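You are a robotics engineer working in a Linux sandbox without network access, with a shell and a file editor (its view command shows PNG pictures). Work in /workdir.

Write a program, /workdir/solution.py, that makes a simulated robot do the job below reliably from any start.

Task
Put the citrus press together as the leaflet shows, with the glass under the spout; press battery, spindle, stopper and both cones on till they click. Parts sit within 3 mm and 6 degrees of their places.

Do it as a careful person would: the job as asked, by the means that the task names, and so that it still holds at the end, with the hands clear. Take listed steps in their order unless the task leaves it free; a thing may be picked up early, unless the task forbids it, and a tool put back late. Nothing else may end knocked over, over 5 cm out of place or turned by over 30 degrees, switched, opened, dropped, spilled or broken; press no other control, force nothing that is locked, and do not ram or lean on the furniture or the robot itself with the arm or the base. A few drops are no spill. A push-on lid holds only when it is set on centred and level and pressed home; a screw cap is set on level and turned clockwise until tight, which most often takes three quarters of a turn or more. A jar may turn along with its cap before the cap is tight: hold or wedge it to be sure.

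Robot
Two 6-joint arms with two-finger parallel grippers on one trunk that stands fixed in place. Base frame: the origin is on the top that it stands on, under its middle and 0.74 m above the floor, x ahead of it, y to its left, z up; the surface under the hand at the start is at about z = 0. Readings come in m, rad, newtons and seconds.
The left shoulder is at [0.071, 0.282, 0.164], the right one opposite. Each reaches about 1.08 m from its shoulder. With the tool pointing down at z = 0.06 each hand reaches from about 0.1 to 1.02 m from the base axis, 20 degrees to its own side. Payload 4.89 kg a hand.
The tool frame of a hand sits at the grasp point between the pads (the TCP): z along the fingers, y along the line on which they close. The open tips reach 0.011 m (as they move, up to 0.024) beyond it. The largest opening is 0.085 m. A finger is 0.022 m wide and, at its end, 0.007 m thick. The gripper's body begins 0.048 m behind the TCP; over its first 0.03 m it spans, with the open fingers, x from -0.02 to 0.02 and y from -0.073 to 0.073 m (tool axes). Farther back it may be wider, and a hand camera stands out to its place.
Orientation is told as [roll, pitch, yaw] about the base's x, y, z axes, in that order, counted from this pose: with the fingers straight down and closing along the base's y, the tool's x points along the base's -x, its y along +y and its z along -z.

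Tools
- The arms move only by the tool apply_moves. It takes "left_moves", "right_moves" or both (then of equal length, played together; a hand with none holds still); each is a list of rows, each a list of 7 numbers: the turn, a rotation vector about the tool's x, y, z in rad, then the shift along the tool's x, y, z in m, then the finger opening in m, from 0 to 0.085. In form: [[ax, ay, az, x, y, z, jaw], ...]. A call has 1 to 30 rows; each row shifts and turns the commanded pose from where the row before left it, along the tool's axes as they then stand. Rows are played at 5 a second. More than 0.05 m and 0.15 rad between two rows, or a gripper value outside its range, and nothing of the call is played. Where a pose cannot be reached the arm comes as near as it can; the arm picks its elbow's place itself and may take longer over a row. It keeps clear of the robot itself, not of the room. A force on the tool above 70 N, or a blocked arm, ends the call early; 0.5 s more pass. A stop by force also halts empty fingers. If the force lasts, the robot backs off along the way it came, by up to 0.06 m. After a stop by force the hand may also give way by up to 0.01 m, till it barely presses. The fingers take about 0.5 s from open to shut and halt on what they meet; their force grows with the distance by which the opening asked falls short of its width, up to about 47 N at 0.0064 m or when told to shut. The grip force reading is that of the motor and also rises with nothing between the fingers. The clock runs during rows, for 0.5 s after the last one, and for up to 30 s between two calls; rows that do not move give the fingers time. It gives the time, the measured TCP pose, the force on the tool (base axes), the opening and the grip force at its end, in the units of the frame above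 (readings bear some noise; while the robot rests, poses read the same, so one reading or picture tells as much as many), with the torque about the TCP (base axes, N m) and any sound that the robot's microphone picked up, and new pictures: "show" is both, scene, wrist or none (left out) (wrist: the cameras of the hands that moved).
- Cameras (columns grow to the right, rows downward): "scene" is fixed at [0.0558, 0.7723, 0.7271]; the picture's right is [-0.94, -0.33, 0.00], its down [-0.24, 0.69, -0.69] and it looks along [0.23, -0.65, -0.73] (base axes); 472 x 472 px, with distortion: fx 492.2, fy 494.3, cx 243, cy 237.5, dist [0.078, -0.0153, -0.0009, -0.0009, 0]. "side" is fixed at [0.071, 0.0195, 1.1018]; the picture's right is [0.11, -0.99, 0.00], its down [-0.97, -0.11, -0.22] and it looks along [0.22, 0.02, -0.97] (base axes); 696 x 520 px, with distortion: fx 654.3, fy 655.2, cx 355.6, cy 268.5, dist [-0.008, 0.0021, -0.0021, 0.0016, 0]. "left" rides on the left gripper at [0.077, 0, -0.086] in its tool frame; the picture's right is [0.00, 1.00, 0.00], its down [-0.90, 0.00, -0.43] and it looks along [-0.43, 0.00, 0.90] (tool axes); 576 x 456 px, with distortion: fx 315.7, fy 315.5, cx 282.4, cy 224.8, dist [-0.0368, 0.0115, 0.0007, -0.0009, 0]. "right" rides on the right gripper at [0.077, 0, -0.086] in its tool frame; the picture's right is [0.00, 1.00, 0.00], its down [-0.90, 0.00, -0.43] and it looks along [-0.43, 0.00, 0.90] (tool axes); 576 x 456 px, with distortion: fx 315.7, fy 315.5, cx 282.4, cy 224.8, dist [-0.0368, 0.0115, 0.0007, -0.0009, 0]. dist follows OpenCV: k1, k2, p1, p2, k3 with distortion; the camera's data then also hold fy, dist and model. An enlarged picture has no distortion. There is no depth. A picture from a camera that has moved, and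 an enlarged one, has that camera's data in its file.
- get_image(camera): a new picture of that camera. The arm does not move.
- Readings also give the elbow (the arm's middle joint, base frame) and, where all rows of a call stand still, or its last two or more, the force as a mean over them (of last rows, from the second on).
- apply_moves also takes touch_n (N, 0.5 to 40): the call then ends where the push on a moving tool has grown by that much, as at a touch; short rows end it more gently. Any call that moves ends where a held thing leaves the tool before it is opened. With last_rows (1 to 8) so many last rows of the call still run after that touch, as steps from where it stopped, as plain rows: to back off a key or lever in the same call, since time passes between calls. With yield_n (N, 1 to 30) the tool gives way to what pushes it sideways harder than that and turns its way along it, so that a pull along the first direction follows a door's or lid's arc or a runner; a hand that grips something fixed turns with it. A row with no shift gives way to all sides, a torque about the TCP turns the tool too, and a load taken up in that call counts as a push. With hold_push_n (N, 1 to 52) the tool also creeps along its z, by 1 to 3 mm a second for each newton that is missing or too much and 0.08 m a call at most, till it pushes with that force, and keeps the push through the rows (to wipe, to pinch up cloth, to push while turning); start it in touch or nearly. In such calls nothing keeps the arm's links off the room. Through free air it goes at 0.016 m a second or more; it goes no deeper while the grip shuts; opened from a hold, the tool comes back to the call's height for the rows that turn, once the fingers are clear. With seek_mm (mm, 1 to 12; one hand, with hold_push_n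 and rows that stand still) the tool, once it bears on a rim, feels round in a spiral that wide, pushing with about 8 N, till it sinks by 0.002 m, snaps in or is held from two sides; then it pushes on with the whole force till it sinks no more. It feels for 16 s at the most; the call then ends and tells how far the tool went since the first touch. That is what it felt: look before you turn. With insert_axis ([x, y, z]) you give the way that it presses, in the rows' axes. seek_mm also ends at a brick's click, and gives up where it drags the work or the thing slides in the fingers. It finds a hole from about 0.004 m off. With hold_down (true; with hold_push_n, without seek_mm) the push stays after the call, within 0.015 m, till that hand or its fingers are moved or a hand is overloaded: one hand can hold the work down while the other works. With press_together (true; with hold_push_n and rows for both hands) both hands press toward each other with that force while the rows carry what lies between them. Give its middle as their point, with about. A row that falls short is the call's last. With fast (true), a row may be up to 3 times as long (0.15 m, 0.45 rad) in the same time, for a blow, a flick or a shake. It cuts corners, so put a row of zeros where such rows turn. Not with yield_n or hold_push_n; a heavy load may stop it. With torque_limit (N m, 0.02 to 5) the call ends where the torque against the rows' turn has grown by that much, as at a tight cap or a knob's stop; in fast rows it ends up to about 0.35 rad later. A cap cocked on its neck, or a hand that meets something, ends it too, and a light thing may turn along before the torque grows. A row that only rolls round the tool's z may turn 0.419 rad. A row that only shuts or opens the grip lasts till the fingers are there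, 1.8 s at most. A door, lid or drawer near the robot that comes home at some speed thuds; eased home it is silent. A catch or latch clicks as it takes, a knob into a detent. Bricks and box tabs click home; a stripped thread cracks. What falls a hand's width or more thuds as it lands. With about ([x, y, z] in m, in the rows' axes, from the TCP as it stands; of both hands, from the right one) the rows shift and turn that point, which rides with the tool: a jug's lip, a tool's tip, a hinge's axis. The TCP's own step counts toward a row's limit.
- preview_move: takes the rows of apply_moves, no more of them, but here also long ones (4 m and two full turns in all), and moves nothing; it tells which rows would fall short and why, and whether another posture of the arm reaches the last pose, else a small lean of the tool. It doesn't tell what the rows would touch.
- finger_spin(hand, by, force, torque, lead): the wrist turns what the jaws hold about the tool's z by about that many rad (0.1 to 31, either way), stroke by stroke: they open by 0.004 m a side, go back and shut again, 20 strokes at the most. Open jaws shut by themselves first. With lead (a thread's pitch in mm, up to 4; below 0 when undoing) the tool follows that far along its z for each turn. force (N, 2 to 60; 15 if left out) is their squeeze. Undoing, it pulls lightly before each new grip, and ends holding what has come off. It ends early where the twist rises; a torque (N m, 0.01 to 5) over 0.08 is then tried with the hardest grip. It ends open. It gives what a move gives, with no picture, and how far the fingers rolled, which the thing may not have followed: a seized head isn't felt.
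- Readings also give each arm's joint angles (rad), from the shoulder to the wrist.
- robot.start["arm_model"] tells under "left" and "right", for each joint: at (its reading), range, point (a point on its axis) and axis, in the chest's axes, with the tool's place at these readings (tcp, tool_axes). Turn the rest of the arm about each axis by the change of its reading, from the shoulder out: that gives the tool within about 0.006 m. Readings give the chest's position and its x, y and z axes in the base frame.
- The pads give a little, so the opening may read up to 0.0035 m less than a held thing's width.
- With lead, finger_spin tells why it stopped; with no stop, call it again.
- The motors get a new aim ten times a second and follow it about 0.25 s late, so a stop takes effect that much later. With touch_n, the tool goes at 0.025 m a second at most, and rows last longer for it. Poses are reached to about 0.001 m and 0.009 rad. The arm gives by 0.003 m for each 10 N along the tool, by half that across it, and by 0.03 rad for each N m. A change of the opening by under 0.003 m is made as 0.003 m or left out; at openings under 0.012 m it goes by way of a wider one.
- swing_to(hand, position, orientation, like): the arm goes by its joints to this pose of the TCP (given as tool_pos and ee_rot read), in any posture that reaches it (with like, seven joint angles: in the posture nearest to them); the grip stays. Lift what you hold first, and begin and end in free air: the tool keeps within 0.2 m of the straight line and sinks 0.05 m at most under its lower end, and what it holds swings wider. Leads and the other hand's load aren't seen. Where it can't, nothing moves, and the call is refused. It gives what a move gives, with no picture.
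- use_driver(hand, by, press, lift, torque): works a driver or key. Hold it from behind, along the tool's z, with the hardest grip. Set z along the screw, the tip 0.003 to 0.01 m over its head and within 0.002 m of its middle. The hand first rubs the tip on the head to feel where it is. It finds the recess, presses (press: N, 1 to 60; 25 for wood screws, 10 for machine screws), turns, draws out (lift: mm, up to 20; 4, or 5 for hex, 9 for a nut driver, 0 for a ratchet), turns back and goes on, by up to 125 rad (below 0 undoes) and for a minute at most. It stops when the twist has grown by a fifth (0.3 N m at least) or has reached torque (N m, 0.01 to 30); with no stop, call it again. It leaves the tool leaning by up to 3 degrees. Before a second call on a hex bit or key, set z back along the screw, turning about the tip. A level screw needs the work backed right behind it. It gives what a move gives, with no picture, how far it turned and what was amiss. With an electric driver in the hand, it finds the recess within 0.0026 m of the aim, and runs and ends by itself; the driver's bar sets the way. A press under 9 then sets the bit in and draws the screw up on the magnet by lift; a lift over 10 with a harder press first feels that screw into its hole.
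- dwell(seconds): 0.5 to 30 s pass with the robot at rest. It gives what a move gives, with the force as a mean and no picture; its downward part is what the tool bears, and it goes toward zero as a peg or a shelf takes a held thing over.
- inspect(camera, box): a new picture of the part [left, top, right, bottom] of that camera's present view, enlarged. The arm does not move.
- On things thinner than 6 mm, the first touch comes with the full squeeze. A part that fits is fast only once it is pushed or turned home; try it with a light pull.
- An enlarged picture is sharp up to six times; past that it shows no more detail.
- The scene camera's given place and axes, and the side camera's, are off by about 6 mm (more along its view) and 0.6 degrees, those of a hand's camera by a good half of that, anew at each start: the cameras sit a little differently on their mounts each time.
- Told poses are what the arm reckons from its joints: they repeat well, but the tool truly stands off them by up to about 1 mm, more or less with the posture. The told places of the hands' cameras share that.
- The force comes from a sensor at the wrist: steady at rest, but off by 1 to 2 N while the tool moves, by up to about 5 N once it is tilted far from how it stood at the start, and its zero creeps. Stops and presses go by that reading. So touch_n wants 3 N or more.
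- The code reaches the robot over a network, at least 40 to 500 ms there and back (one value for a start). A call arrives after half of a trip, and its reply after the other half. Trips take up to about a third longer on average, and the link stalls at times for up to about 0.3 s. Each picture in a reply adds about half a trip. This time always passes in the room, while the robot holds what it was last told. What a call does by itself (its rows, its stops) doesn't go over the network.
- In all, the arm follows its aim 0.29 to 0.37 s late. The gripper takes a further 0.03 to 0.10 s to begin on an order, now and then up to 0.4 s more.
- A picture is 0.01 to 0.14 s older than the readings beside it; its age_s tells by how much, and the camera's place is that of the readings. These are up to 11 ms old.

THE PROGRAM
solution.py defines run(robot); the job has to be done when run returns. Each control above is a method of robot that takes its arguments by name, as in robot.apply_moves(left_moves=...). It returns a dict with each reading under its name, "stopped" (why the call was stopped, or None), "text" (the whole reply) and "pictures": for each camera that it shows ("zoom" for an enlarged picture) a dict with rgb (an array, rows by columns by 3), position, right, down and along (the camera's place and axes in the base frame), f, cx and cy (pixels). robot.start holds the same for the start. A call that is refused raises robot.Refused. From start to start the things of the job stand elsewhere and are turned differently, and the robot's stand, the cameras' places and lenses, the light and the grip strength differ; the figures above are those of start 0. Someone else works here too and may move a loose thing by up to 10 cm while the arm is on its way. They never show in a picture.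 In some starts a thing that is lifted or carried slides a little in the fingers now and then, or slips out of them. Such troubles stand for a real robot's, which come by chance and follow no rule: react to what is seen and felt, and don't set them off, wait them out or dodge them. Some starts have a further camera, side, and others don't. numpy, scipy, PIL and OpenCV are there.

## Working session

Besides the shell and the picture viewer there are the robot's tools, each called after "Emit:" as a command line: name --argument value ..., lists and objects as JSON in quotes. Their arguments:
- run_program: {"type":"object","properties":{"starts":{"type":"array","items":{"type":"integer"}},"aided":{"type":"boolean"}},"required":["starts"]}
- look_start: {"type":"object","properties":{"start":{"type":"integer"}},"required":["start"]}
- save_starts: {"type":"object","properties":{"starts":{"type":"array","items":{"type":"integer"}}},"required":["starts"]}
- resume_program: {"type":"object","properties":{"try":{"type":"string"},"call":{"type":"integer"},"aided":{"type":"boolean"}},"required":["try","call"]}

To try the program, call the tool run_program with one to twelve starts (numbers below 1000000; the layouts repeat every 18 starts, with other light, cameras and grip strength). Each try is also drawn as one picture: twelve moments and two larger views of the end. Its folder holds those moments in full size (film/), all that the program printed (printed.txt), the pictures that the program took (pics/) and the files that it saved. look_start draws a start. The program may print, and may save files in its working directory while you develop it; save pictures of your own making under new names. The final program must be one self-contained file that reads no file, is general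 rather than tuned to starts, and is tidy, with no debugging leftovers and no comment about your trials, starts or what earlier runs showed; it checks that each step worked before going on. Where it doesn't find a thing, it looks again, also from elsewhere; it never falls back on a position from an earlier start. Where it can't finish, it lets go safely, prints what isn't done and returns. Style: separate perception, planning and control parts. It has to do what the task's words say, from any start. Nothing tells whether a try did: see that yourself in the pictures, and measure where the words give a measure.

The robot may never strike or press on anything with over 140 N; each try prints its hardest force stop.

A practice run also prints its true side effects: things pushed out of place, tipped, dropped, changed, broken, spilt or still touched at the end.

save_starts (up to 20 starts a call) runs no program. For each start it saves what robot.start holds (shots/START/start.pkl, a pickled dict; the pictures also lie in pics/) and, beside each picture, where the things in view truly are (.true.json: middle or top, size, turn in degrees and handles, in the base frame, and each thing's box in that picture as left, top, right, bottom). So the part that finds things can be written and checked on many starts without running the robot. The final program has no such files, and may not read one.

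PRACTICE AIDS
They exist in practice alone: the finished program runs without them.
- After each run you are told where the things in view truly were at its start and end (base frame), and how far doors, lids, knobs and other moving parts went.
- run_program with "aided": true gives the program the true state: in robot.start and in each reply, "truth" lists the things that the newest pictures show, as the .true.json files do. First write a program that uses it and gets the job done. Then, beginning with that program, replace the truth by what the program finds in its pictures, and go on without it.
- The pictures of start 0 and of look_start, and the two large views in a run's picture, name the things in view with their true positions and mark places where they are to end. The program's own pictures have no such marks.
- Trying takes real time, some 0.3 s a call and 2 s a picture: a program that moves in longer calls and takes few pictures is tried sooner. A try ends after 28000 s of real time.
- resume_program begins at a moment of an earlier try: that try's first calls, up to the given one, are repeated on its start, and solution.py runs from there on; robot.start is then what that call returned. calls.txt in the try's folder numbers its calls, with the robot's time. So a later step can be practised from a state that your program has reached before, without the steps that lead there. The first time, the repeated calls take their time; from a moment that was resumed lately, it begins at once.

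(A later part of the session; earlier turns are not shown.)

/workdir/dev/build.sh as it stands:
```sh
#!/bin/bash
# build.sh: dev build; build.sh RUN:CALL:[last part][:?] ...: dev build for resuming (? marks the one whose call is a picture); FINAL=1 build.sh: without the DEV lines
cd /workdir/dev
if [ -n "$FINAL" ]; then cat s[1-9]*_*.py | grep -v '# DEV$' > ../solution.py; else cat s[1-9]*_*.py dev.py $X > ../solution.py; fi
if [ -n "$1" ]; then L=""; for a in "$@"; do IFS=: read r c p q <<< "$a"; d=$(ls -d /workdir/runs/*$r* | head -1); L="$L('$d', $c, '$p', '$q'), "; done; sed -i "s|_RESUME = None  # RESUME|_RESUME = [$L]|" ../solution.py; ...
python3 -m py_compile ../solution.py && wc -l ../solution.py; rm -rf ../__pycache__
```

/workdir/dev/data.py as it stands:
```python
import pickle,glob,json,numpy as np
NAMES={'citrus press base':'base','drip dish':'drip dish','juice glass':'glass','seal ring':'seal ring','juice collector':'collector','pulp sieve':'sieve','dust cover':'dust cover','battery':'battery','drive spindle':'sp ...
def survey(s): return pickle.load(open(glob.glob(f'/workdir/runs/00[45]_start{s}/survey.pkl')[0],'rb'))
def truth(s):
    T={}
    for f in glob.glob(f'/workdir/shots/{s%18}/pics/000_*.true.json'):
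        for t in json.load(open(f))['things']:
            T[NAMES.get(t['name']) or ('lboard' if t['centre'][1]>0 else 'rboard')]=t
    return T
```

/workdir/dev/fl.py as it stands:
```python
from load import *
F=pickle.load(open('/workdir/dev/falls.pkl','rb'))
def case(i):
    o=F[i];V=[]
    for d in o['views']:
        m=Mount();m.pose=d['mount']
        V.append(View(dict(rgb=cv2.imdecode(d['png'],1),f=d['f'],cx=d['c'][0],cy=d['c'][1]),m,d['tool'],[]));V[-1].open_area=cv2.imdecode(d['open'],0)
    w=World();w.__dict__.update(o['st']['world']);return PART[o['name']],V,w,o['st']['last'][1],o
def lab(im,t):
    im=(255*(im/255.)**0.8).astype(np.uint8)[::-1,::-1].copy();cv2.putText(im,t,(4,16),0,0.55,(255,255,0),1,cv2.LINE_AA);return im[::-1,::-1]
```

```bash
cd /workdir; sed -n 290,360p dev/s3_perception.py
```

```text
    for reach, scatter in ((min(2 * sway, 16 * MM), 0.9), (min(sway, 5 * MM), 0.25), (1.5 * MM, 0)):
        pose, reach, blocks = posed(), max(reach, 1.5 * MM), []
        for k, view in enumerate(views):
            outline = view.outline(shape, pose, spacing, hiders)
            if len(outline.places) > 5:
                slopes = np.zeros((len(outline.places), len(state)))
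                levers = np.cross(outline.places - apply(pose, shape.middle), outline.outward)
                slopes[:, :free] = np.c_[outline.outward, levers] @ twists
                here = slopes @ state
                slopes[:, free + 2 * k:free + 2 * k + 2] = outline.normals * 0.2 * MM * (len(views) > 1)
                offsets, strengths = view.edges_near(shape, outline, reach + 2 * outline.grain.max())
                blocks.append((slopes, offsets + here[:, None], strengths, outline.grain))
        if not blocks:
            return Fit(start, 0.0)
        slopes, offsets, strengths, grain = (np.float32(np.concatenate(a)) for a in zip(*blocks))
        states = np.tile(state, (24 if scatter else 1, 1))
        states[1:, :free] += scatter * random.normal(size=(len(states) - 1, free))
        for tolerance in np.geomspace(max(reach / 6, 0.5 * MM), 0.3 * MM, 8):
            sigma = np.hypot(math.hypot(tolerance, shape.flutes), 0.7 * grain)
            misses = offsets - np.float32(states @ slopes.T)[..., None]
            votes = strengths * np.exp(-0.5 * (misses / sigma[:, None]) ** 2)
            total = votes.sum(2)
            weights = 0.3 * total / (total + 0.15) / sigma ** 2
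            pull = weights * (votes * misses).sum(2) / (total + 1e-9)
            normal = (slopes.T * weights[:, None]) @ slopes + np.eye(len(state))
            states += np.linalg.solve(normal, (pull @ slopes - states)[..., None])[..., 0]
        support = votes.max(2).sum(1)
        best = np.argmax(support - 0.5 * (states ** 2).sum(1))
        state, score, count = states[best], support[best] / len(slopes), len(slopes)
    return Fit(posed(), float(score), count)


def refit(shape, start, views, tight, loose, hiders=()):
    """Fit a shape that has most likely stayed near start, but may have moved."""
    near, far = (fit(shape, start, views, twists, hiders) for twists in (tight, loose))
    return fit(shape, far.pose, views, tight, hiders) if far.merit > 1.2 * near.merit + 0.015 else near


def find_held(shape, guesses, view, hiders):
    """How a shape lies between the pads: as in one of these poses in the tool, or slid and swung from there."""
    axes = view.tool[:3, :3]
    fits = [refit(shape, view.tool @ guess, [view], freedom((1, 0.6, 0.7), (1, 2, 1), axes),
                  freedom((5, 1, 5), (3, 10, 4), axes), hiders) for guess in guesses]
    return max(fits, key=lambda f: f.merit)


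def sweep(shape, poses, views, reach, step=3 * MM, masks=None, slack=0.0):
    """Slide each pose over the table by up to reach. Returns the best of each, the best first.

    masks: for each view, the pixels that count. slack: how far off an edge may lie.
    """
    ticks = np.arange(-reach, reach + step / 2, step)
    shifts = np.stack([*np.meshgrid(ticks, ticks), np.zeros((len(ticks),) * 2)], 2).reshape(-1, 3)
    spacing, found = np.clip(shape.radius / 7, 2 * MM, 20 * MM), []
    for pose in poses:
        total, count, most = np.zeros(len(shifts)), np.zeros(len(shifts)), 1
        for view, mask in zip(views, masks or [view.open_area > 0 for view in views]):
            pixel, depth = view.project(apply(pose, shape.middle))
            if (np.abs(pixel - view.size / 2) > view.size / 2 + 0.5 * shape.radius / depth * view.focal).any():
                continue
            outline = view.outline(shape, pose, spacing)
            if len(outline.places) < 6:
                continue
            local = (np.float32(apply(inv(view.pose), outline.places)).T[:, None]
                     + np.float32(shifts @ view.pose[:3, :3]).T[..., None])
            pixels = np.moveaxis(local[:2] * (view.focal / local[2]) + np.float32(view.centre)[:, None, None], 0, 2)
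            counts = mask.ravel()[view.index(pixels)]
            total += (view.support(shape, outline, pixels, slack) * counts).sum(1)
            count, most = count + counts.sum(1), max(most, len(outline.places))
        scores = total / (count + most + 10)
```

```bash
cd /workdir; cat dev/s7_job.py
```

```text
# ======================================================================================
# The job
# ======================================================================================

MOST_SETBACKS = 9                       # for one part


class Job:
    def __init__(self, robot):
        self.world = World()
        self.rig = Rig(robot, self.world)
        self.scout = Scout(self.rig, self.world)
        self.mishaps = (Setback, robot.Refused, ValueError)     # the last: a fit that has no solution
        self.done = set()
        self.last_seen = None           # the arm that last had the part in view, and the part's place
        self.misses = 0                 # how often the part has failed to go in

    def grasp_planner(self, part):
        return GraspPlanner(self.rig.planner, part)

    # ---- taking a part

    def lose_sight(self, arm, part):
        self.last_seen = arm, self.world.loose.pop(part.name)[:3, 3]
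        return Setback("it isn't where it was")

    def plan_closely(self, part):
        """Look at a loose part from nearby, with the hand that is to take it, and plan the transfer."""
        world = self.world
        transfer = self.grasp_planner(part).plan(world.loose[part.name])
        arm = self.rig.take_turn(transfer.hand if transfer else nearer_hand(world.loose[part.name]))
        found = self.scout.measure(arm, part, world.loose[part.name])
        if found.score < SURE:
            raise self.lose_sight(arm, part)
        world.loose[part.name] = found.pose
        planner = self.grasp_planner(part)
        transfer = planner.plan(found.pose, [arm.hand]) or planner.plan(found.pose, [other_hand(arm.hand)])
        if transfer is None:
            self.drag(part)
            raise Setback("there is no way to take it as it lay")
        log("plan", show_transfer(transfer))  # DEV
        return transfer

    def touch_from_above(self, hand, tool, force):
        """Lower the shut fingertips through a tool pose till they touch. Returns the arm, and whether they do."""
        arm = self.rig.take_turn(hand)
        self.rig.go(arm, raised(tool, APPROACH * Z), 0.0)
        arm.rest()
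        arm.heard_click = False
        return arm, bool(arm.feel(raised(tool, -0.014 * Z), force, 3 * MM))

    def drag(self, part):
        """Draw a hemmed-in part into the open, with the fingertips lightly on it."""
        plan = self.grasp_planner(part).dragging(self.world.loose[part.name])
        log("drag", plan and (plan[0], where(plan[1]), plan[2] / MM))  # DEV
        if plan is None:
            self.world.current = False
            return
        hand, tool, shift = plan
        arm, _ = self.touch_from_above(hand, tool, 4)
        arm.line(shifted(arm.aim, -1.2 * MM * Z))
        arm.feel(shifted(arm.aim, shift), 12, 4 * MM)
        arm.line(shifted(arm.aim, APPROACH * Z), 0.012)
        self.last_seen = arm, self.world.loose.pop(part.name)[:3, 3] + shift / 2

    def pick(self, part):
        world, transfer = self.world, self.plan_closely(part)
        arm, pose, grip = self.rig.take_turn(transfer.hand), world.loose[part.name], transfer.grip
        world.shunned.append((arm.hand, transfer.pick))
        self.rig.go(arm, backed(transfer.pick, APPROACH), transfer.opening)
        view = arm.look(apply(pose, part.shape.points))
        check = refit(part.shape, pose, [view], freedom((1, 1, 0.3), (0, 0, 1)), freedom((6, 6, 0), (0, 0, 10)),
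                      world.hiders(part.shape))
        log("pre-grasp", check.score, change(pose, check.pose))  # DEV
        snap([view], [(part.shape, check.pose)], part.name + " pre")  # DEV
        if check.score < 0.7 * SURE:
            raise self.lose_sight(arm, part)
        now = nearest_alike(part, check.pose, pose)
        if np.linalg.norm(apply(now, part.shape.points) - apply(pose, part.shape.points), axis=1).mean() > 4 * MM:
            world.loose[part.name] = now
            raise Setback("it has been moved")
        grasp = now @ inv(pose) @ transfer.pick
        arm.feel(grasp)
        if gap(arm.pose, grasp)[0] > 3 * MM:
            arm.line(backed(grasp, APPROACH), 0.012)
            raise Setback("the fingers don't get to it")
        arm.set_jaw((grip.width - grip.squeeze) * MM)
        if not arm.grips(grip):
            arm.set_jaw(transfer.opening)
            arm.line(backed(grasp, APPROACH), 0.012)
            raise Setback("the fingers didn't close on it")
        world.shunned.pop()
        planned, in_tool = inv(transfer.pick) @ pose, inv(arm.pose) @ now
        in_tool = shifted(in_tool, (planned - in_tool)[1, 3] * Y)
        arm.load = Load(part, transfer, in_tool, in_tool, planned)
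        self.last_seen = arm, world.loose.pop(part.name)[:3, 3]
        stop = arm.line(raised(grasp, RISE * Z), 0.008) or arm.line(lifted(grasp), 0.015)
        if stop:
            raise Setback(stop)

    # ---- bringing it on

    def bring(self, arm):
        """Take a held part to its seat or to a rest, by a new plan if the old one no longer holds."""
        load = arm.load
        if not load.as_planned:
            transfer = self.grasp_planner(load.part).onward(load, seat_allowed=self.misses % 3 < 2)
            if transfer is None:
                self.put_back(arm)
                raise Setback("there is no way on with this grasp")
            log("new plan", show_transfer(transfer))  # DEV
            load.transfer, load.planned = transfer, load.in_tool
        try:
            self.insert(arm) if load.transfer.rest is None else self.put_down(arm)
        except Setback:
            if load.as_planned:
                self.world.shunned.append((arm.hand, load.transfer.place))
                self.misses += load.transfer.rest is None
            load.planned = None
            self.last_seen = arm, apply(arm.pose, load.in_tool[:3, 3])
            raise

    def look_at_load(self, arm, *more):
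        """A picture of the held part and of more points; it tells anew how the part lies in the fingers."""
        view = arm.look(np.concatenate([apply(arm.pose @ arm.load.in_tool, arm.load.part.shape.points), *more]))
        if arm.load is None:
            raise Setback("it is no longer in the hand")
        _V[0] = view  # DEV
        self.scout.follow_load(arm, view)
        return view

    def tool_for(self, arm, seat):
        """The tool pose, turned least from the present one, that has the held part in its seat."""
        part, held = arm.load.part, arm.pose @ arm.load.in_tool
        if part.turns_over and held[2, 2] < 0:
            held = held @ frame(part.height * Z, DOWN)
        return nearest_alike(part, seat, held) @ inv(held) @ arm.pose

    def insert(self, arm):
        world, load, part = self.world, arm.load, arm.load.part
        high, hover, clear = way_in(part, world.base)
        self.rig.go(arm, raised(load.transfer.place, high))
        above, views = arm.aim, []
        try:
            for offset in (hover, clear):
                views.append(self.look_at_load(arm, apply(seat_pose(part, world.base), part.shape.points * [1, 1, 0]),
                                               apply(world.base, BASE.solids[2].corners())))
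                loads = [(load.part.shape, view.tool @ load.in_tool) for view in views]
                seat = self.scout.seat(part, views, loads)
                snap(views[-1:], world.press() + loads[-1:], part.name + " hover")  # DEV
                if not load.as_planned:
                    raise Setback("it has slid in the fingers")
                goal = self.tool_for(arm, seat)
                goal = raised(goal, drop_offset(part, goal, seat))
                if arm.feel(raised(goal, offset)):
                    raise Setback("it met something on its way in")
            self.lower(arm, part, goal)
            if part.onto != "base":
                self.straighten(arm, raised(goal, (seat_pose(part, world.base) - seat)[:3, 3]))
            if part.clicks:
                self.press(arm, goal)
            if arm.load is None and not arm.heard_click:
                raise Setback("it is no longer in the hand")
        except Setback:
            arm.line(shifted(arm.aim, max(above[2, 3] - arm.aim[2, 3] - 0.03, 0) * Z), 0.01)
            arm.line(above, 0.015)
            raise
        world.fitted[part.name] = inv(world.base) @ seat
        if part.clicks and arm.heard_click:
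            self.done.add(part.name)
        self.let_go(arm)
        if part.drop:
            self.centre(part, (goal - seat)[:3, 3])

    def lower(self, arm, part, goal):
        """From just over its seat, feel the held part in."""
        def caught():
            return arm.load and not arm.heard_click and arm.above(goal) > max(2.0, part.entry / 2) * MM

        arm.heard_click, bottom = False, raised(goal, (-8 if part.clicks else 0 if part.drop else -1) * MM * Z)
        arm.feel(bottom, 6, 3 * MM)
        log("touch at", (arm.pose - goal)[:3, 3] / MM, "force", arm.force)  # DEV
        if caught() and part.clicks:
            arm.feel(bottom, 11, 2 * MM)
            log("firmer at", (arm.pose - goal)[:3, 3] / MM, "force", arm.force)  # DEV
        if caught():
            arm.push_down(20 if part.clicks else 9, seek_mm=min(4 + 2 * self.misses, 8))
            log("seek at", (arm.pose - goal)[:3, 3] / MM, arm.heard_click)  # DEV
        if caught():
            raise Setback("it doesn't go in")

    def straighten(self, arm, goal):
        """With the held part, draw the loose one that takes it to its proper place on the base."""
        shift = (goal - arm.pose)[:3, 3] * [1, 1, 0]
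        if arm.load and np.linalg.norm(shift) > MM:
            arm.aim = arm.pose
            arm.feel(shifted(arm.aim, shift + 0.5 * MM * Z), 4, MM)
            log("straighten", shift / MM, "to", (arm.pose - goal)[:3, 3] / MM)  # DEV

    def press(self, arm, goal):
        """Press the held part down, harder each time, till it clicks."""
        for force in (15, 25, 36):
            if arm.load and not arm.heard_click and arm.above(goal) > -7 * MM:
                arm.feel(shifted(arm.aim, -(arm.above(goal) + (6 + 0.35 * force) * MM) * Z), force, 2 * MM)
                log("press", force, "at", (arm.pose - goal)[:3, 3] / MM, "force", arm.force, arm.heard_click)  # DEV

    def let_go(self, arm):
        release = arm.load.transfer.grip.release if arm.load else arm.opening + 8 * MM
        arm.load = None
        arm.set_jaw(release)
        arm.line(backed(arm.aim, APPROACH), 0.012)

    def set_down(self, arm, goal):
        """Lower the held part from above to the tool pose goal, till it bears, and leave it there."""
        load = arm.load
        arm.line(raised(goal, RISE * Z), 0.015)
        arm.feel(raised(goal, -5 * MM * Z), 4, 3 * MM)
        log("down at", (arm.pose - goal)[:3, 3] / MM, "force", arm.force)  # DEV
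        self.world.loose[load.part.name] = arm.pose @ load.in_tool
        self.misses += self.misses % 3 == 2
        self.let_go(arm)

    def put_down(self, arm):
        load = arm.load
        self.rig.go(arm, raised(load.transfer.place, LIFT * Z))
        self.look_at_load(arm)
        snap([_V[0]], [(load.part.shape, _V[0].tool @ load.in_tool)], load.part.name + " held")  # DEV
        if not load.as_planned:
            raise Setback("it has slid in the fingers")
        self.set_down(arm, self.tool_for(arm, load.transfer.rest))
        self.world.loose[load.part.name] = landing(load.part, self.world.loose[load.part.name])

    def put_back(self, arm):
        """Leave the held part where it was taken from."""
        pick = arm.load.transfer.pick
        self.rig.go(arm, lifted(pick))
        self.set_down(arm, pick)

    # ---- making sure of it

    def press_home(self, part):
        """Press a part that stands in its seat with the shut fingertips. Tells whether it clicked."""
        pose = self.world.base @ self.world.fitted[part.name]
        plan = self.grasp_planner(part).pressing(apply(pose, part.height * Z))
        if plan is None:
            raise Setback("there is no way to press it")
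        hand, tool = plan
        arm, touches = self.touch_from_above(hand, tool, 6)
        for force in (32, 42, 52):
            if touches and not arm.heard_click:
                arm.push_down(force)
                log("fingertips", force, "at", (arm.pose - tool)[:3, 3] / MM, arm.force, arm.heard_click)  # DEV
        arm.line(raised(tool, APPROACH * Z), 0.012)
        return arm.heard_click

    def centre(self, part, side):
        """Close the fingers round a part that hangs off its seat toward a side, so that it slips home."""
        world, narrow = self.world, 2 * part.shape.high[0] + MM
        seat, wide = seat_pose(part, world.base), narrow + 0.028
        plan = self.grasp_planner(part).centring(seat, side * [1, 1, 0], wide, narrow)
        if plan is None:
            raise Setback("there is no way to centre it")
        arm, tool = self.rig.take_turn(plan[0]), plan[1]
        self.rig.go(arm, raised(tool, LIFT * Z), wide)
        view = arm.look(apply(world.base, BASE.solids[2].corners()))
        self.scout.follow_base([view])
        snap([view], world.press(), part.name + " centre")  # DEV
        tool = raised(tool, (seat_pose(part, world.base) - seat)[:3, 3])
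        if not arm.feel(tool):
            for opening in (narrow + 0.016, narrow + 0.01, narrow + 0.005, narrow, narrow + 0.012):
                arm.set_jaw(opening)
        arm.line(raised(tool, LIFT * Z), 0.012)

    def secure(self, part, strict):
        """See that a part that was left on the press sits right, or else have it taken off again.

        strict: whether to keep a wide margin for the error of measurement, where the part has room to lie off.
        """
        world = self.world
        arm = self.rig.take_turn(self.last_seen[0].hand if self.last_seen else nearer_hand(seat_pose(part, world.base)))
        if not self.scout.check_fitted(arm, part):
            self.last_seen = arm, (world.base @ world.fitted.pop(part.name))[:3, 3]
            raise Setback("it isn't in its seat")
        aside, up, angle = misplacement(part, world.fitted[part.name])
        if part.clicks and aside < 3 * MM and up < part.entry * MM / 2 and angle < 8:
            if not self.press_home(part):
                raise Setback("it doesn't click")
        elif part.drop and (angle > 4 or up > 2.5 * MM):
            pose = world.base @ world.fitted[part.name]
            lean = pose[:3, 2] * np.sign(pose[2, 2])
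            self.centre(part, apply(pose, part.shape.middle) - world.base[:3, 3] + 0.02 * lean)
            raise Setback("it sat askew")
        elif aside > (1.9 if strict and part.roomy else 2.6) * MM or abs(up) > 3 * MM or angle > 4:
            world.loose[part.name] = world.base @ world.fitted.pop(part.name)
            raise Setback("it sits askew")
        self.done.add(part.name)

    # ---- the order of things

    def find(self, part):
        """Look for a part where it was last seen and, if a survey has missed it too, where it may have rolled."""
        if self.last_seen:
            arm, place = self.last_seen
            if self.scout.search(self.rig.take_turn(arm.hand), part, place):
                return
            if part.name in self.scout.missed and self.scout.search_outskirts(part, place):
                return
        self.world.current = False
        raise Setback("it isn't to be seen")

    def step(self, part, strict):
        if not self.world.current:
            self.scout.survey()
        elif self.rig.loaded:
            self.bring(self.rig.take_turn(self.rig.loaded.hand))
        elif part.name in self.world.fitted:
            self.secure(part, strict)
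        elif part.name in self.world.loose:
            self.pick(part)
        else:
            self.find(part)

    def assemble(self, part, most_setbacks=MOST_SETBACKS):
        """Bring one part on, or make sure of it anew if it is on. Tells whether that worked."""
        if part.name in self.done and part.name != "glass":  # DEV
            return True  # DEV
        log("=====", part.name)  # DEV
        first_time, setbacks = part.name not in self.done, 0
        self.done.discard(part.name)
        for _ in range(5 * MOST_SETBACKS):
            if part.name in self.done or setbacks > most_setbacks:
                break
            try:
                checkpoint(self)  # DEV
                self.step(part, strict=first_time and setbacks < 4)
            except self.mishaps as setback:
                print(f"{part.name}: {str(setback)[:90]}")
                log("SETBACK", setback, "" if isinstance(setback, Setback) else __import__("traceback").format_exc())  # DEV
                setbacks += 1
        self.last_seen, self.misses = None, 0
        self.world.shunned, self.world.caution = [], 0.0
        return part.name in self.done

    def assemble_all(self):
        """Bring the parts on in order, as far as that works.

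        The glass stands free, so it is seen to again before the spout overhangs it, and checked at the end.
        """
        glass = PART["glass"]
        for part in PARTS:
            if (part.name == "collector" and not self.assemble(glass)) or not self.assemble(part):
                return
        if len(PARTS) < 11:  # DEV
            return  # DEV
        self.assemble(glass, most_setbacks=0)

    def withdraw(self):
        """Leave the hands empty and clear of the press."""
        for arm in sorted(self.rig.arms.values(), key=lambda arm: arm.load is None):
            try:
                if arm.load:
                    self.put_back(arm)
                self.rig.park(arm)
            except self.mishaps as setback:
                print(f"The {arm.hand} arm stays where it is: {setback}")


def run(robot):
    robot = Counting(robot)  # DEV
    job = Job(robot)
    restore(job)  # DEV
    job.rig.unfold()
    job.assemble_all()
    job.withdraw()
    missing = [part.name for part in PARTS if part.name not in job.done]
    print("Not in place: " + ", ".join(missing) if missing else "The press is put together.")
    finish_dev(job)  # DEV
```

```bash
cd /workdir; cat dev/load.py dev/t4.py dev/gs.py dev/ed.py dev/r
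```

```text
import sys,types,pickle,time
def load(*files):
    m=types.ModuleType('sol');sys.modules['sol']=m
    for f in files: exec(compile(open('/workdir/dev/'+f).read(),f,'exec'),m.__dict__)
    return m
import glob,os
M=load(*[os.path.basename(f) for f in sorted(glob.glob('/workdir/dev/s[1-9]*_*.py'))])
globals().update({k:v for k,v in M.__dict__.items() if not k.startswith('__')})
from data import *
np.set_printoptions(precision=2,suppress=True,linewidth=170)
def survey_views(s):
    mounts={h:Mount() for h in HANDS};V=[];out=pickle.load(open('/workdir/dev/mounts.pkl','rb'))
    for d in survey(s): v=View(d['p'],mounts[d['h']],d['T'],[(finger_shape(d['jaw']),d['T'])]);v.h=d['h'];V.append(v)
    for h in HANDS: mounts[h].pose=CAMERA_MOUNT@out[s,h,'tool',0][0]
    return V
M.log=M.snap=M.keep=M.change=M.where=M.show_transfer=lambda *a,**k:None
def draw(v,things,col=(0,255,0),im=None):
    im=v.rgb.copy() if im is None else im
    for sh,T in things:
        for p in v.outline(sh,T,max(0.0015,sh.radius/40)).pixels: cv2.circle(im,(int(p[0]*8),int(p[1]*8)),5,col,-1,cv2.LINE_AA,3)
    return im
ORDER=['small cone','large cone','battery','seal ring','stopper','collector','sieve','drip dish','dust cover','S','spindle','glass']
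SC={}
def survey_world(s,fresh=False):
    fn=f'/tmp/world{s}.pkl'
    w=World()
    if os.path.exists(fn) and not fresh: w.__dict__.update(pickle.load(open(fn,'rb')));return w
    V=survey_views(s);w.base=find_base(V).pose
    known=w.press();w.boards=find_boards(V,known);w.leaflet=find_leaflet(V,known);known.append((LEAFLET,w.leaflet))
    for n in ORDER:
        if n=='S': w.sockets=find_sockets(V,known,w.boards);known+=[(SOCKET,p) for p in w.sockets];continue
        f=find_part(PART[n],V,known);SC[n]=round(f.score*100)
        if f.score<1.25*SURE or 'ALL' in os.environ: f=Scout(None,w).find_fallen(PART[n],V,LAID_OUT,f.pose);SC[n]='%d>%d'%(SC[n],f.score*100)
        w.loose[n]=f.pose;known.append((PART[n].shape,w.loose[n]))
    w.right_end=min(-0.58,find_right_end(V)+0.012,min(b[1,3] for b in w.boards)-0.36)
    pickle.dump(w.__dict__,open(fn,'wb'));return w
def start_of(s): return pickle.load(open(f'/workdir/shots/{s%18}/start.pkl','rb'))
def unpickle(f):
    out=[]
    with open(f,'rb') as h:
        try:
            while True: out.append(pickle.load(h))
        except (EOFError,pickle.UnpicklingError): return out
def rundir(run): return sorted(glob.glob(f'/workdir/runs/*{run}*'))[0]
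def kept(run,label='',calls=(0,9999)):
    K=[k for k in unpickle(rundir(run)+'/kept.pkl') if label in k['label'] and calls[0]<=k['call']<=calls[1]]
    for k in K:
        V=[]
        for d in k['views']:
            m=Mount();m.pose=d['mount']
            V.append(View(dict(rgb=cv2.imdecode(d['png'],1),f=d['f'],cx=d['c'][0],cy=d['c'][1]),m,d['tool'],[]));V[-1].open_area=cv2.imdecode(d['open'],0)
        k['views']=V
    return K
def state(run,call):
    st=[s for s in unpickle(rundir(run)+'/states.pkl') if s['call']<=call][-1];w=World();w.__dict__.update(st['world']);return w,Planner(w,st['start']),st
def where(p): return "%s tilt %.1f yaw %.1f" % (p[:3, 3] / MM, np.degrees(angle_between(p[:3, 2], Z)), np.degrees(heading(p[:3, 0])))
def show(ims,cols=2,f='/tmp/m.png'):
    ims=[i[::-1,::-1] for i in ims]
    while len(ims)%cols: ims.append(0*ims[0])
    cv2.imwrite(f,np.vstack([np.hstack(ims[i:i+cols]) for i in range(0,len(ims),cols)])[...,::-1])
from load import *
for s in map(int,sys.argv[1:]):
    t0=time.time();w=survey_world(s,True);T=truth(s);b=max(w.boards,key=lambda b:b[1,3])
    print(s,sorted((apply(inv(b),x[:3,3])[:2]/MM).round().tolist() for x in w.sockets),*SC.values(),[n for n,p in w.loose.items() if np.abs(apply(p,PART[n].shape.middle)-T[n]['centre']).max()>0.006],round(time.time()-t0),flush=True)
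from fl import *
def floors(w):
    top=max([PART[name].seat[2]+3 for name in ("collector","sieve") if name in w.fitted]+[100])
    return list(apply(w.base,np.array([(0,0,top),(0,0,top+12),(100,0,21 if "glass" in w.fitted else 14)])*MM))
ims=[]
for i in map(int,sys.argv[2:]):
    p,V,w,place,o=case(i);w.loose.pop(p.name,None);t0=time.time();wide=len(V)>3
    S=Search(p,V,w.hiders()+[(PEDESTALS,frame())],w.boards)
    if sys.argv[1]=='v':
        c=S.consider;S.consider=lambda pose:(print('   %.2f'%S.evidence(pose),steadiness(S.body.shape,pose,S.things),where(pose)),c(pose))
    S.on_table(LAID_OUT if wide else around(place,0.2))
    if S.best.score<0.5 and (wide or np.linalg.norm(w.base[:2,3]-place[:2])<0.2): S.on_top(floors(w))
    f=S.best;m=S.body.shape.middle
    d=np.linalg.norm(apply(o['old'],m)-apply(f.pose,m))/MM;a=np.degrees(angle_between(o['old'][:3,2],f.pose[:3,2]))
    print(i,p.name[:9],'%.2f>%.2f'%(S.evidence(o['old']),f.score)+' s%.1f'%steadiness(S.body.shape,f.pose,S.things),'=' if d<4 and (a<8 or a>172 and p.turns_over) else 'DIFF %.0f %.0f t%.0f'%(d,a,np.degrees(angle_between(Z,f.pose[:3,2]))),'%.0fs'%(time.time()-t0),flush=True)
    m=apply(f.pose,m);v=min(V,key=lambda v:np.linalg.norm(v.project(m)[0]-v.size/2));c=np.clip(v.project(m)[0],125,v.size-125).astype(int)
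    ims.append(lab(draw(v,[(S.body.shape,f.pose)])[c[1]-125:c[1]+125,c[0]-125:c[0]+125],'%d %.2f'%(i,f.score)))
show(ims,min(6,len(ims)))
def sub(f,a,b,n=1):
    f='/workdir/dev/'+f
    s=open(f).read(); assert s.count(a)>=1,(f,a)
    if n==1: assert s.count(a)==1,(f,a,s.count(a))
    open(f,'w').write(s.replace(a,b))
def cut(f,a,b,new):
    f='/workdir/dev/'+f
    s=open(f).read(); i=s.index(a); j=s.index(b,i) if b else len(s)
    open(f,'w').write(s[:i]+new+s[j:])
#!/bin/bash
cd /workdir/dev; OMP_NUM_THREADS=1 PYTHONPATH=/workdir/dev:$PYTHONPATH python3 "$@"
```

```bash
cd /workdir; FINAL=1 dev/build.sh; cat dev/s2_parts.py
```

```text
2482 ../solution.py


# ======================================================================================
# The press and its parts (mm). Each part's frame has z up and its origin at the foot, as assembled.
# ======================================================================================

BOARD_TOP = 8 * MM

FOOT = [(-95.5, -22), (-93.5, -31), (-86, -39), (-30, -65), (30, -65), (122, -41.5), (133, -34),
        (137.5, -22)]
FOOT += [(x, -y) for x, y in reversed(FOOT)]

BASE = Shape(
    Prism(FOOT, 0.5, 11.5, creases=False),
    cylinder(60.9, 11.5, 99.7, creases=(1,)),
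    Lathe([(57, 99.7), (60.9, 99.7), (60.9, 105.4), (57, 105.4)], creases=(2, 3), notch=0.2),
    Lathe([(5.3, 99.7), (12.9, 99.7), (12.9, 105.4), (6.2, 105.4), (5.3, 104.5)], creases=(1, 4)),
    box((60, 69.8), (-9, 9), (93, 99.7)),
    box((-89.7, -86.2), (-24, 24), (11.5, 43.5), creases=False),
    box((-64.8, -61.3), (-24, 24), (11.5, 43.5), creases=False),
    box((-89.7, -61.3), (20.7, 24), (11.5, 43.5), creases=False),
    box((-89.7, -61.3), (-24, -20.7), (11.5, 43.5), creases=False),
    Lathe([(34.7, 11.5), (37, 11.5), (37, 14.7), (34.7, 14.7)], creases=(3,), centre=(100, 0)))

LEAFLET = Shape(Prism([(0, 0), (190, 0), (190, 262), (186, 265)], -210, 210), tints=("plain",))
LEAFLET_UPRIGHT = frame(axes=np.array([[1.0, 0, 0], [0, 0, -1], [0, 1, 0]]))
BOARD = Shape(box((-125, 125), (-145, 145), (0, 8), creases=False), tints=("plain",))
SOCKET = Shape(Lathe([(5.5, 0), (15, 0), (12.5, 13.5), (5.5, 13.5)], creases=(2, 3)))

ANY_PITCH = tuple(range(-180, 180, 10))
LEANING = tuple(range(-48, 49, 8))
OVERTURNED = tuple(pitch for pitch in ANY_PITCH if abs(pitch) > 50)
SLANTING = tuple(sign * pitch for pitch in range(36, 61, 6) for sign in (1, -1))


@dataclass(frozen=True)
class Grip:
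    """A place on a part that the pads can pinch (mm)."""
    width: float
    low: float                  # the pads bear on the part from this height ...
    high: float                 # ... to this one
    wall: float = 0.0           # radius of the wall that is pinched; 0 for a grip right across
    azimuths: tuple = ()        # closing directions in degrees; none where any will do
    pitches: tuple = LEANING    # angles of the fingers from the part's downward axis, in degrees
    asides: tuple = (0,)        # how far toward the part's top the pads are set off, to take it with their corners
    short: float = 0.0          # how far the fingers stay short of covering all of that
    squeeze: float = 10.0       # how far the opening asked falls short of the width
    plays: tuple = (15, 9, 5)   # how much wider the fingers may be on their way to it, the best first
    parting: float = 8.0        # how much wider they let go of it
    cost: float = 0.0
    shell: Shape = None         # the part's true walls, where its shape leaves out a hollow that a finger enters

    @property
    def release(self):
        return (self.width + self.parting) * MM


@dataclass(frozen=True)
class Part:
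    name: str
    shape: Shape
    seat: tuple                 # place of its origin in the base's frame (mm)
    grips: tuple
    onto: str = "base"          # the part that takes it
    rests: tuple = (0,)         # tilts of its axis at which it lies still, in degrees
    upsets: tuple = (180,)      # further ones, after a fall
    stopovers: tuple = (0,)     # those in which it may be put down to change the grasp
    topples: tuple = ()         # slants from which it falls back onto its foot when let go
    symmetry: int = 0           # how many turns about z look alike; 0 for a round part
    entry: float = 10.0         # how far above the end of its way in it first meets the press (mm)
    drop: tuple = ()            # where the fingers can't follow it home: it is let go so far aside and above (mm)
    clicks: bool = False
    roomy: bool = False         # its seat doesn't centre it
    shiny: bool = False         # from afar it shows by its highlight rather than by its outline
    turns_over: bool = False    # alike either way up

    @property
    def height(self):
        return self.shape.points[:, 2].max()


PARTS = (
    Part("battery", Shape(box((-10, 10), (-20, 20), (0, 52), creases=False, rounding=2),
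                          box((-10, 10), (-20, 20), (52, 64), creases=False, rounding=2), tints=("blue", "dark")),
         (-75.5, 0, 15),
         (Grip(40, 42, 64, azimuths=(90, 270), pitches=ANY_PITCH),
          Grip(40, 21, 43, azimuths=(90, 270), pitches=ANY_PITCH, cost=1),
          Grip(20, 42, 64, azimuths=(0, 180), pitches=ANY_PITCH, cost=1)),
         rests=(0, 90, 180), upsets=(78, 102), stopovers=(0, 90), symmetry=2, entry=29, clicks=True),
    Part("drip dish", Shape(Lathe([(0, 0), (32.2, 0), (32.9, 12.7), (30.1, 12.7), (30.1, 2.8), (0, 2.8)],
                                  creases=(2, 3, 4))),
         (100, 0, 12), (Grip(66, 3, 12.5), Grip(65, 0, 8, pitches=OVERTURNED, asides=(0, -5, -9), cost=4)),
         topples=(62, 74), entry=3),
    Part("glass", Shape(Lathe([(0, 0), (26, 0), (27.8, 71.6), (25, 71.6), (23, 6), (0, 6)], creases=(2, 3)),
                        cylinder(23, 5.9, 6), clear=(0, 1)),
         (100, 0, 15), (Grip(55, 48, 72, pitches=ANY_PITCH, squeeze=4),
                        Grip(54, 26, 50, pitches=ANY_PITCH, squeeze=4, cost=1)),
         upsets=(88.5, 180), stopovers=(0, 88.5), entry=10, roomy=True),
    Part("spindle", Shape(Lathe([(0, 0), (3.8, 0), (4.9, 1.1), (4.9, 18), (8.9, 18), (8.9, 23), (5, 23),
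                                 (5, 60.5), (3.5, 62), (0, 62)], creases=(1, 4, 5, 8))),
         (0, 0, 88), (Grip(10, 38, 60, pitches=ANY_PITCH), Grip(10, 26, 46, pitches=ANY_PITCH, cost=0.5),
                      Grip(10, 1, 16, pitches=ANY_PITCH, cost=2)),
         rests=(96,), upsets=(0, 78, 108), stopovers=(96,), entry=18, clicks=True, shiny=True),
    Part("seal ring", Shape(Lathe([(14.5, 0), (18, 0), (19, 1), (19, 7.7), (17.9, 8.8), (14.5, 8.8)],
                                  creases=(5,)), tints=("red",)),
         (0, 0, 100), (Grip(7, 0.8, 8, wall=15.5, pitches=SLANTING, asides=(13,), short=2.3,
                            plays=(14, 9), parting=6),),
         entry=36, drop=(7.2, 14), turns_over=True),
    Part("collector", Shape(
        Lathe([(20, 0), (55.8, 0), (55.8, 33.6), (52.9, 33.6), (52.9, 3), (22.9, 3), (22.9, 10.8),
               (14.1, 17.4), (10.9, 17.4), (10.9, 16), (20, 9)], creases=(2, 3, 6, 8)),
        box((55, 72), (-8, 8), (0.3, 9.6)),
        Lathe([(4.9, 0), (8.9, 0), (8.9, 13), (4.9, 13)], creases=(2, 3), centre=(80, 0))),
         (0, 0, 100),
         (Grip(3.5, 15, 34, wall=54.4, plays=(17, 11), parting=9.5),
          Grip(3.5, 15, 34, wall=54.4, azimuths=tuple(range(30, 360, 30)), pitches=(0, 30, -30, 50, -50),
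               asides=(0, 8, 14), plays=(17, 11), parting=9.5, cost=4),
          Grip(38, 0, 9, wall=36.8, azimuths=(45, 90, 135), pitches=(130, -130, 140, -140), asides=(-8, -12), cost=4)),
         upsets=(90, 180), topples=(58, 68), symmetry=1, entry=6),
    Part("stopper", Shape(Lathe([(0, 0), (3.4, 0), (4.4, 1), (4.4, 11.2), (9.9, 11.2), (9.9, 22), (8.6, 23.4),
                                 (0, 23.4)]), tints=("red",)),
         (80, 0, 103), (Grip(20, 12, 22, pitches=ANY_PITCH),), "collector",
         rests=(0, 180), upsets=(64, 90), stopovers=(0, 90), entry=10, clicks=True),
    Part("sieve", Shape(Lathe([(12, 0), (49, 0), (50, 1), (50, 14), (57.7, 14), (57.7, 27), (54.9, 27),
                               (54.9, 17), (47, 17), (47, 3), (12, 3)], creases=(5, 6, 7, 8, 10))),
         (0, 0, 120),
         (Grip(3.5, 19, 27, wall=56.3, plays=(17, 11), parting=9.5),
          Grip(39, 0, 8, wall=30.5, pitches=(130, -130, 140, -140), asides=(-10, -13), plays=(9, 6), cost=4)),
         "collector", topples=(66, 76), entry=14, roomy=True),
    Part("small cone", Shape(Lathe([(0, 0), (25.9, 0), (25.9, 2.3), (21, 2.3), (20.7, 12), (16.5, 22.4),
                                    (10.3, 30), (2, 37), (0, 37)], creases=(2,)), tints=("yellow",), flutes=0.5),
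         (0, 0, 126),
         (Grip(42, 4, 14), Grip(52, -2, 4.5, pitches=OVERTURNED, cost=4)),
         upsets=(116, 128, 138), topples=(25, 45), entry=24, clicks=True),
    Part("large cone", Shape(Lathe([(0, 0), (28.8, 0), (28.2, 8.2), (26.7, 17.7), (21.8, 27.2), (14, 38.5), (2, 48),
                                    (0, 48)]), tints=("orange",), flutes=0.8),
         (0, 0, 129), (Grip(57, 2.5, 12), Grip(57, 2.5, 12, pitches=OVERTURNED, cost=4)),
         upsets=(99, 117, 125), topples=(25, 45), entry=34, clicks=True),
    Part("dust cover", Shape(Lathe([(0, 0), (54.1, 0), (53.1, 25.4), (43, 36), (31.2, 46), (0, 46)]),
                             Lathe([(0, 45.7), (9, 45.7), (10, 59.5), (7.5, 62), (0, 62)], creases=(2,)), clear=(0,)),
         (0, 0, 137),
         (Grip(20, 49, 60),
          Grip(3, 0, 12, wall=53, pitches=OVERTURNED, asides=(0, -8, -13), plays=(17, 11), parting=14, cost=4,
               shell=Shape(Lathe([(51.9, 0), (54.1, 0), (53.1, 25.4), (31.2, 46), (31.2, 43), (51, 24)])))),
         "sieve", upsets=(146, 180), topples=(48, 55), entry=10, roomy=True),
)
PART = {part.name: part for part in PARTS}


def seat_pose(part, base):
    return base @ frame(np.array(part.seat) * MM)


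# ======================================================================================
# The robot's build
# ======================================================================================

JAW_MAX = 0.085
PEDESTALS = Shape(*(cylinder(66, 0, 200, centre=(71, y)) for y in (282, -282)))
CAMERA_MOUNT = frame((0.077, 0, -0.086), np.array([[0, -0.902, -0.431], [1, 0, 0], [0, -0.431, 0.902]])
                     / [1, math.hypot(0.902, 0.431), math.hypot(0.902, 0.431)])
PAD_EDGES = Shape(Lines(*[[(x, side * y, z) for x, y, z in ends] for side in (1, -1) for ends in (
    ((11, 43.9, -25.4), (11, 43.9, 7)), ((11, 49.1, -25.4), (11, 49.1, 7)), ((11, 44.6, -26.4), (11, 48.4, -26.4)),
    ((-10.8, 42.55, -25.4), (-10.8, 42.55, 7)), ((-6, 42.55, 10.85), (6, 42.55, 10.85)))]))     # with the jaws open


def tip_reach(opening):
    """How far the fingertips stand beyond the TCP; they swing back as they open."""
    link = 0.06
    return 0.024 - link + math.sqrt(link ** 2 - (opening / 2 - 0.005) ** 2)


def finger_shape(opening):
    """The fingers as solids in the tool frame, for telling what they hide."""
    half, tip = opening / 2 / MM, tip_reach(opening) / MM
    solids = []
    for s in (1, -1):
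        solids.append(box((-12, 12), sorted((s * (half - 0.3), s * (half + 9.5))), (tip - 40, tip + 1)))
        solids.append(box((-21, 21), sorted((s * (half + 1), s * (half + 33))), (tip - 75, tip - 33)))
    return Shape(*solids, box((-38, 38), (-40, 40), (-120, -62)))


@cache
def hand_spheres(opening):
    """The gripper and its camera as spheres in the tool frame: x, y, z, radius, margin to keep."""
    half, tip = opening / 2, tip_reach(opening)
    spheres = []
    for s in (1, -1):
        for x, back in product((-0.0105, -0.005, 0, 0.005, 0.0105), (0.0005, 0.006, 0.013, 0.022, 0.032)):
            spheres += [(x, s * (half + out), tip - back, 0.0005, 0.0008) for out in (0.0005, 0.0061)]
        for x, (out, back) in product((-0.007, 0, 0.007), ((0.009, 0.004), (0.0113, 0.01), (0.0118, 0.019),
                                                           (0.012, 0.028))):
            spheres.append((x, s * (half + out), tip - back, 0.0005, 0.0005))
        for x in (-0.007, 0.007):
            spheres += [(x, s * (half + 0.008), tip - 0.038, 0.007, 0.0015),
                        (x, s * (half + 0.017), tip - 0.046, 0.007, 0.002),
                        (x, s * (half + 0.025), tip - 0.054, 0.008, 0.002),
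                        (x, s * (half / 2 + 0.043), -0.064, 0.012, 0.003), (x, s * 0.052, -0.083, 0.016, 0.003)]
        for x in (-0.012, 0, 0.012):
            spheres += [(x, s * (half + 0.007), tip - 0.046, 0.008, 0.002),
                        (x, s * (half / 2 + 0.01), -0.058, 0.008, 0.002)]
        spheres += [(x, s * 0.018, -0.083, 0.02, 0.003) for x in (-0.014, 0.014)]
        spheres += [(-0.044, s * 0.009, z, 0.009, 0.004) for z in (-0.09, -0.102, -0.114)]      # a box on its back
    spheres += [(0, 0, -0.108, 0.04, 0.004), (0, 0, -0.135, 0.042, 0.005), (0.05, 0, -0.11, 0.015, 0.006),
                (0.081, 0, -0.095, 0.027, 0.008)]
    return np.array(spheres)


class Chain:
    """Kinematics of one arm, with the elbow up and the wrist as it stands at the start."""

    UPPER, FORE, OFFSET, WRIST, TOOL = 0.425, 0.392, 0.134, 0.1, 0.242

    def __init__(self, hand, start):
        model = start["arm_model"][hand]
        self.side = 1 if hand == "right" else -1
        self.shoulder = np.array(start["chest position"]) + model["point"][0]
        self.low, self.high = np.delete(np.array(model["range"]), 2, 0).T + [[0.05], [-0.05]]
        self.low[2], self.low[4], self.high[4] = 0.3, 0.3, np.pi - 0.3      # off the singular postures

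    def joints_at(self, qs):
        """Sideways axis, elbow, three wrist points and tool poses for rows of joint angles."""
        qs = np.atleast_2d(qs)
        azimuth = self.side * qs[:, :1]
        ahead = np.cos(azimuth) * X + np.sin(azimuth) * Y
        aside = self.side * (np.cos(azimuth) * Y - np.sin(azimuth) * X)

        def leaning(angle):
            return np.sin(angle)[:, None] * ahead + np.cos(angle)[:, None] * Z

        elbow = self.shoulder + self.UPPER * leaning(qs[:, 1])
        first = elbow + self.FORE * leaning(qs[:, 1] + qs[:, 2])
        second = first + self.OFFSET * aside
        lean = qs[:, 1] + qs[:, 2] - qs[:, 3] + np.pi / 2
        link = leaning(lean)
        third = second + self.WRIST * link
        tz = np.cos(qs[:, 4:5]) * aside + np.sin(qs[:, 4:5]) * leaning(lean + np.pi / 2)
        tx = -np.cos(qs[:, 5:]) * link - self.side * np.sin(qs[:, 5:]) * np.cross(tz, link)
        tools = np.tile(np.eye(4), (len(qs), 1, 1))
        tools[:, :3] = np.stack([tx, np.cross(tz, tx), tz, third + self.TOOL * tz], 2)
        return aside, elbow, first, second, third, tools

    def forward(self, qs):
        return self.joints_at(qs)[-1]

    def inverse(self, poses):
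        """Joint angles for tool poses; rows of NaN where there are none."""
        poses = np.reshape(poses, (-1, 4, 4))
        tx, tz = poses[:, :3, 0], poses[:, :3, 2]
        third = poses[:, :3, 3] - self.TOOL * tz - self.shoulder
        reach = np.hypot(third[:, 0], third[:, 1])
        azimuth = (np.arctan2(third[:, 1], third[:, 0])
                   - self.side * np.arcsin(np.minimum(self.OFFSET / reach, 1)))[:, None]
        ahead = np.cos(azimuth) * X + np.sin(azimuth) * Y
        aside = self.side * (np.cos(azimuth) * Y - np.sin(azimuth) * X)
        lean = np.arctan2((tz * ahead).sum(1), tz[:, 2]) - np.pi / 2
        link = np.sin(lean)[:, None] * ahead + np.cos(lean)[:, None] * Z
        second = third - self.WRIST * link
        out, up = (second * ahead).sum(1), second[:, 2]
        cosine = (out ** 2 + up ** 2 - self.UPPER ** 2 - self.FORE ** 2) / (2 * self.UPPER * self.FORE)
        bend = np.arccos(np.clip(cosine, -1, 1))
        lift = np.arctan2(out, up) - np.arctan2(self.FORE * np.sin(bend), self.UPPER + self.FORE * np.cos(bend))
        qs = np.stack([self.side * azimuth[:, 0], lift, bend, wrap(lift + bend + np.pi / 2 - lean - 1.8) + 1.8,
                       np.arccos(np.clip((tz * aside).sum(1), -1, 1)),
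                       self.side * np.arctan2(-(tx * np.cross(tz, link)).sum(1), -(tx * link).sum(1))], 1)
        qs[(reach < self.OFFSET + 0.03) | (qs < self.low).any(1) | (qs > self.high).any(1)] = np.nan
        return qs

    def link_spheres(self, qs):
        """Spheres round the links, from the pedestal out: centres, radii, and the link of each."""
        aside, elbow, first, second, third, tools = self.joints_at(qs)
        shoulder = self.shoulder + 0 * elbow
        link, tz = (third - second) / self.WRIST, tools[:, :3, 2]
        tubes = ((shoulder - 0.13 * Z, shoulder + 0.015 * Z, 0.072, 3, 0),
                 (shoulder + 0.08 * aside, shoulder + 0.16 * aside, 0.068, 2, 0),
                 (shoulder + 0.138 * aside, elbow + 0.138 * aside, 0.058, 9, 0),
                 (elbow, elbow + 0.16 * aside, 0.066, 4, 1),
                 (elbow + 0.007 * aside, first + 0.007 * aside, 0.047, 9, 1),
                 (first - 0.02 * aside, second, 0.047, 5, 2),
                 (second - 0.03 * link, third, 0.047, 4, 2),
                 (third - 0.03 * tz, third + 0.08 * tz, 0.046, 4, 3))
        centres = np.concatenate([np.linspace(a, b, n, axis=1) for a, b, _, n, _ in tubes], 1)
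        counts = [tube[3] for tube in tubes]
        return centres, np.repeat([t[2] for t in tubes], counts), np.repeat([t[4] for t in tubes], counts), tools
```

```bash
cd /workdir; head -30 runs/*042_start112*/log.txt; cat dev/data.py | head -40
```

```text
   4     7 ===== battery
   4     7 @
   9    12 pads 0.89 d[ 1.5 -4.9 -7.6] r[ 0.2  0.  -0. ]
  24    38 align 0.66 d[-1.3  3.7  7.8] r[-0.6 -0.1 -0.3]
  30    47 pads 0.85 d[ 2.1 -3.3 -5.1] r[-0.  0.  0.]
  45    74 align 0.72 d[-2.   3.3  5.2] r[ 0.1 -0.1 -0. ]
  45    74 base 0.61 [273.6 -62.7  -0.1] tilt 0.0 yaw -78.9
  45    74 small cone 0.75 [ 229.1 -304.     7.3] tilt 0.0 yaw 0.0
  45    74 large cone 0.72 [ 315.2 -392.1    7.7] tilt 0.0 yaw -0.0
  45    74 battery 0.57 [ 290.6 -448.    18.4] tilt 90.0 yaw -129.1
  45    74 seal ring 0.61 [159.1 295.1   6. ] tilt 19.0 yaw 0.1
  45    74 stopper 0.79 [242.7 252.3   8.5] tilt 0.0 yaw -0.0
  45    74 collector 0.79 [347.6 152.6   8.2] tilt 0.0 yaw -179.9
  45    74 sieve 0.68 [403.2 306.5   7.5] tilt 0.0 yaw -0.0
  45    74 drip dish 0.63 [ 218.3 -401.9    7.9] tilt 0.0 yaw -0.0
  45    74 dust cover 0.54 [ 335.3 -288.2    8.3] tilt 0.0 yaw 0.0
  45    74 spindle 0.38 [467.2  56.4  10.7] tilt 96.0 yaw 30.7
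  45    74 glass 0.49 [160.7 630.5  79. ] tilt 144.7 yaw 90.0
  45    74 @
  51   114 close look 0.66 [ 290.3 -448.1   18.4] tilt 90.0 yaw -129.0 d[-0.3 -0.2  0. ] r[-0. -0.  0.]
  51   114 plan right 8.0 w40 open 55 tilt 30/30 rest [ 470. -482.   10.] tilt 90.0 yaw -125.1
  55   128 pre-grasp 0.68 d[ 0.2 -0.  -0.1] r[-0. -0. -0.]
  59   136 @
  62   142 in hand 0.70 75 d[ 10.1   0.4 -11.2] r[ 1.  -6.2 -0.3]
  62   142 SETBACK it has slid in the fingers 
  62   142 @
  65   160 down at [-0.63  0.87  2.59] force [-0.2  0.   1.1]
  67   164 SETBACK there is no way on with this grasp 
  67   164 @
  77   184 settled 0.67 [ 289.6 -446.    18.2] tilt 90.0 yaw -128.4
import pickle,glob,json,numpy as np
NAMES={'citrus press base':'base','drip dish':'drip dish','juice glass':'glass','seal ring':'seal ring','juice collector':'collector','pulp sieve':'sieve','dust cover':'dust cover','battery':'battery','drive spindle':'spindle','spout stopper':'stopper','small cone':'small cone','large cone':'large cone','citrus press leaflet':'leaflet'}
def survey(s): return pickle.load(open(glob.glob(f'/workdir/runs/00[45]_start{s}/survey.pkl')[0],'rb'))
def truth(s):
    T={}
    for f in glob.glob(f'/workdir/shots/{s%18}/pics/000_*.true.json'):
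        for t in json.load(open(f))['things']:
            T[NAMES.get(t['name']) or ('lboard' if t['centre'][1]>0 else 'rboard')]=t
    return T
```

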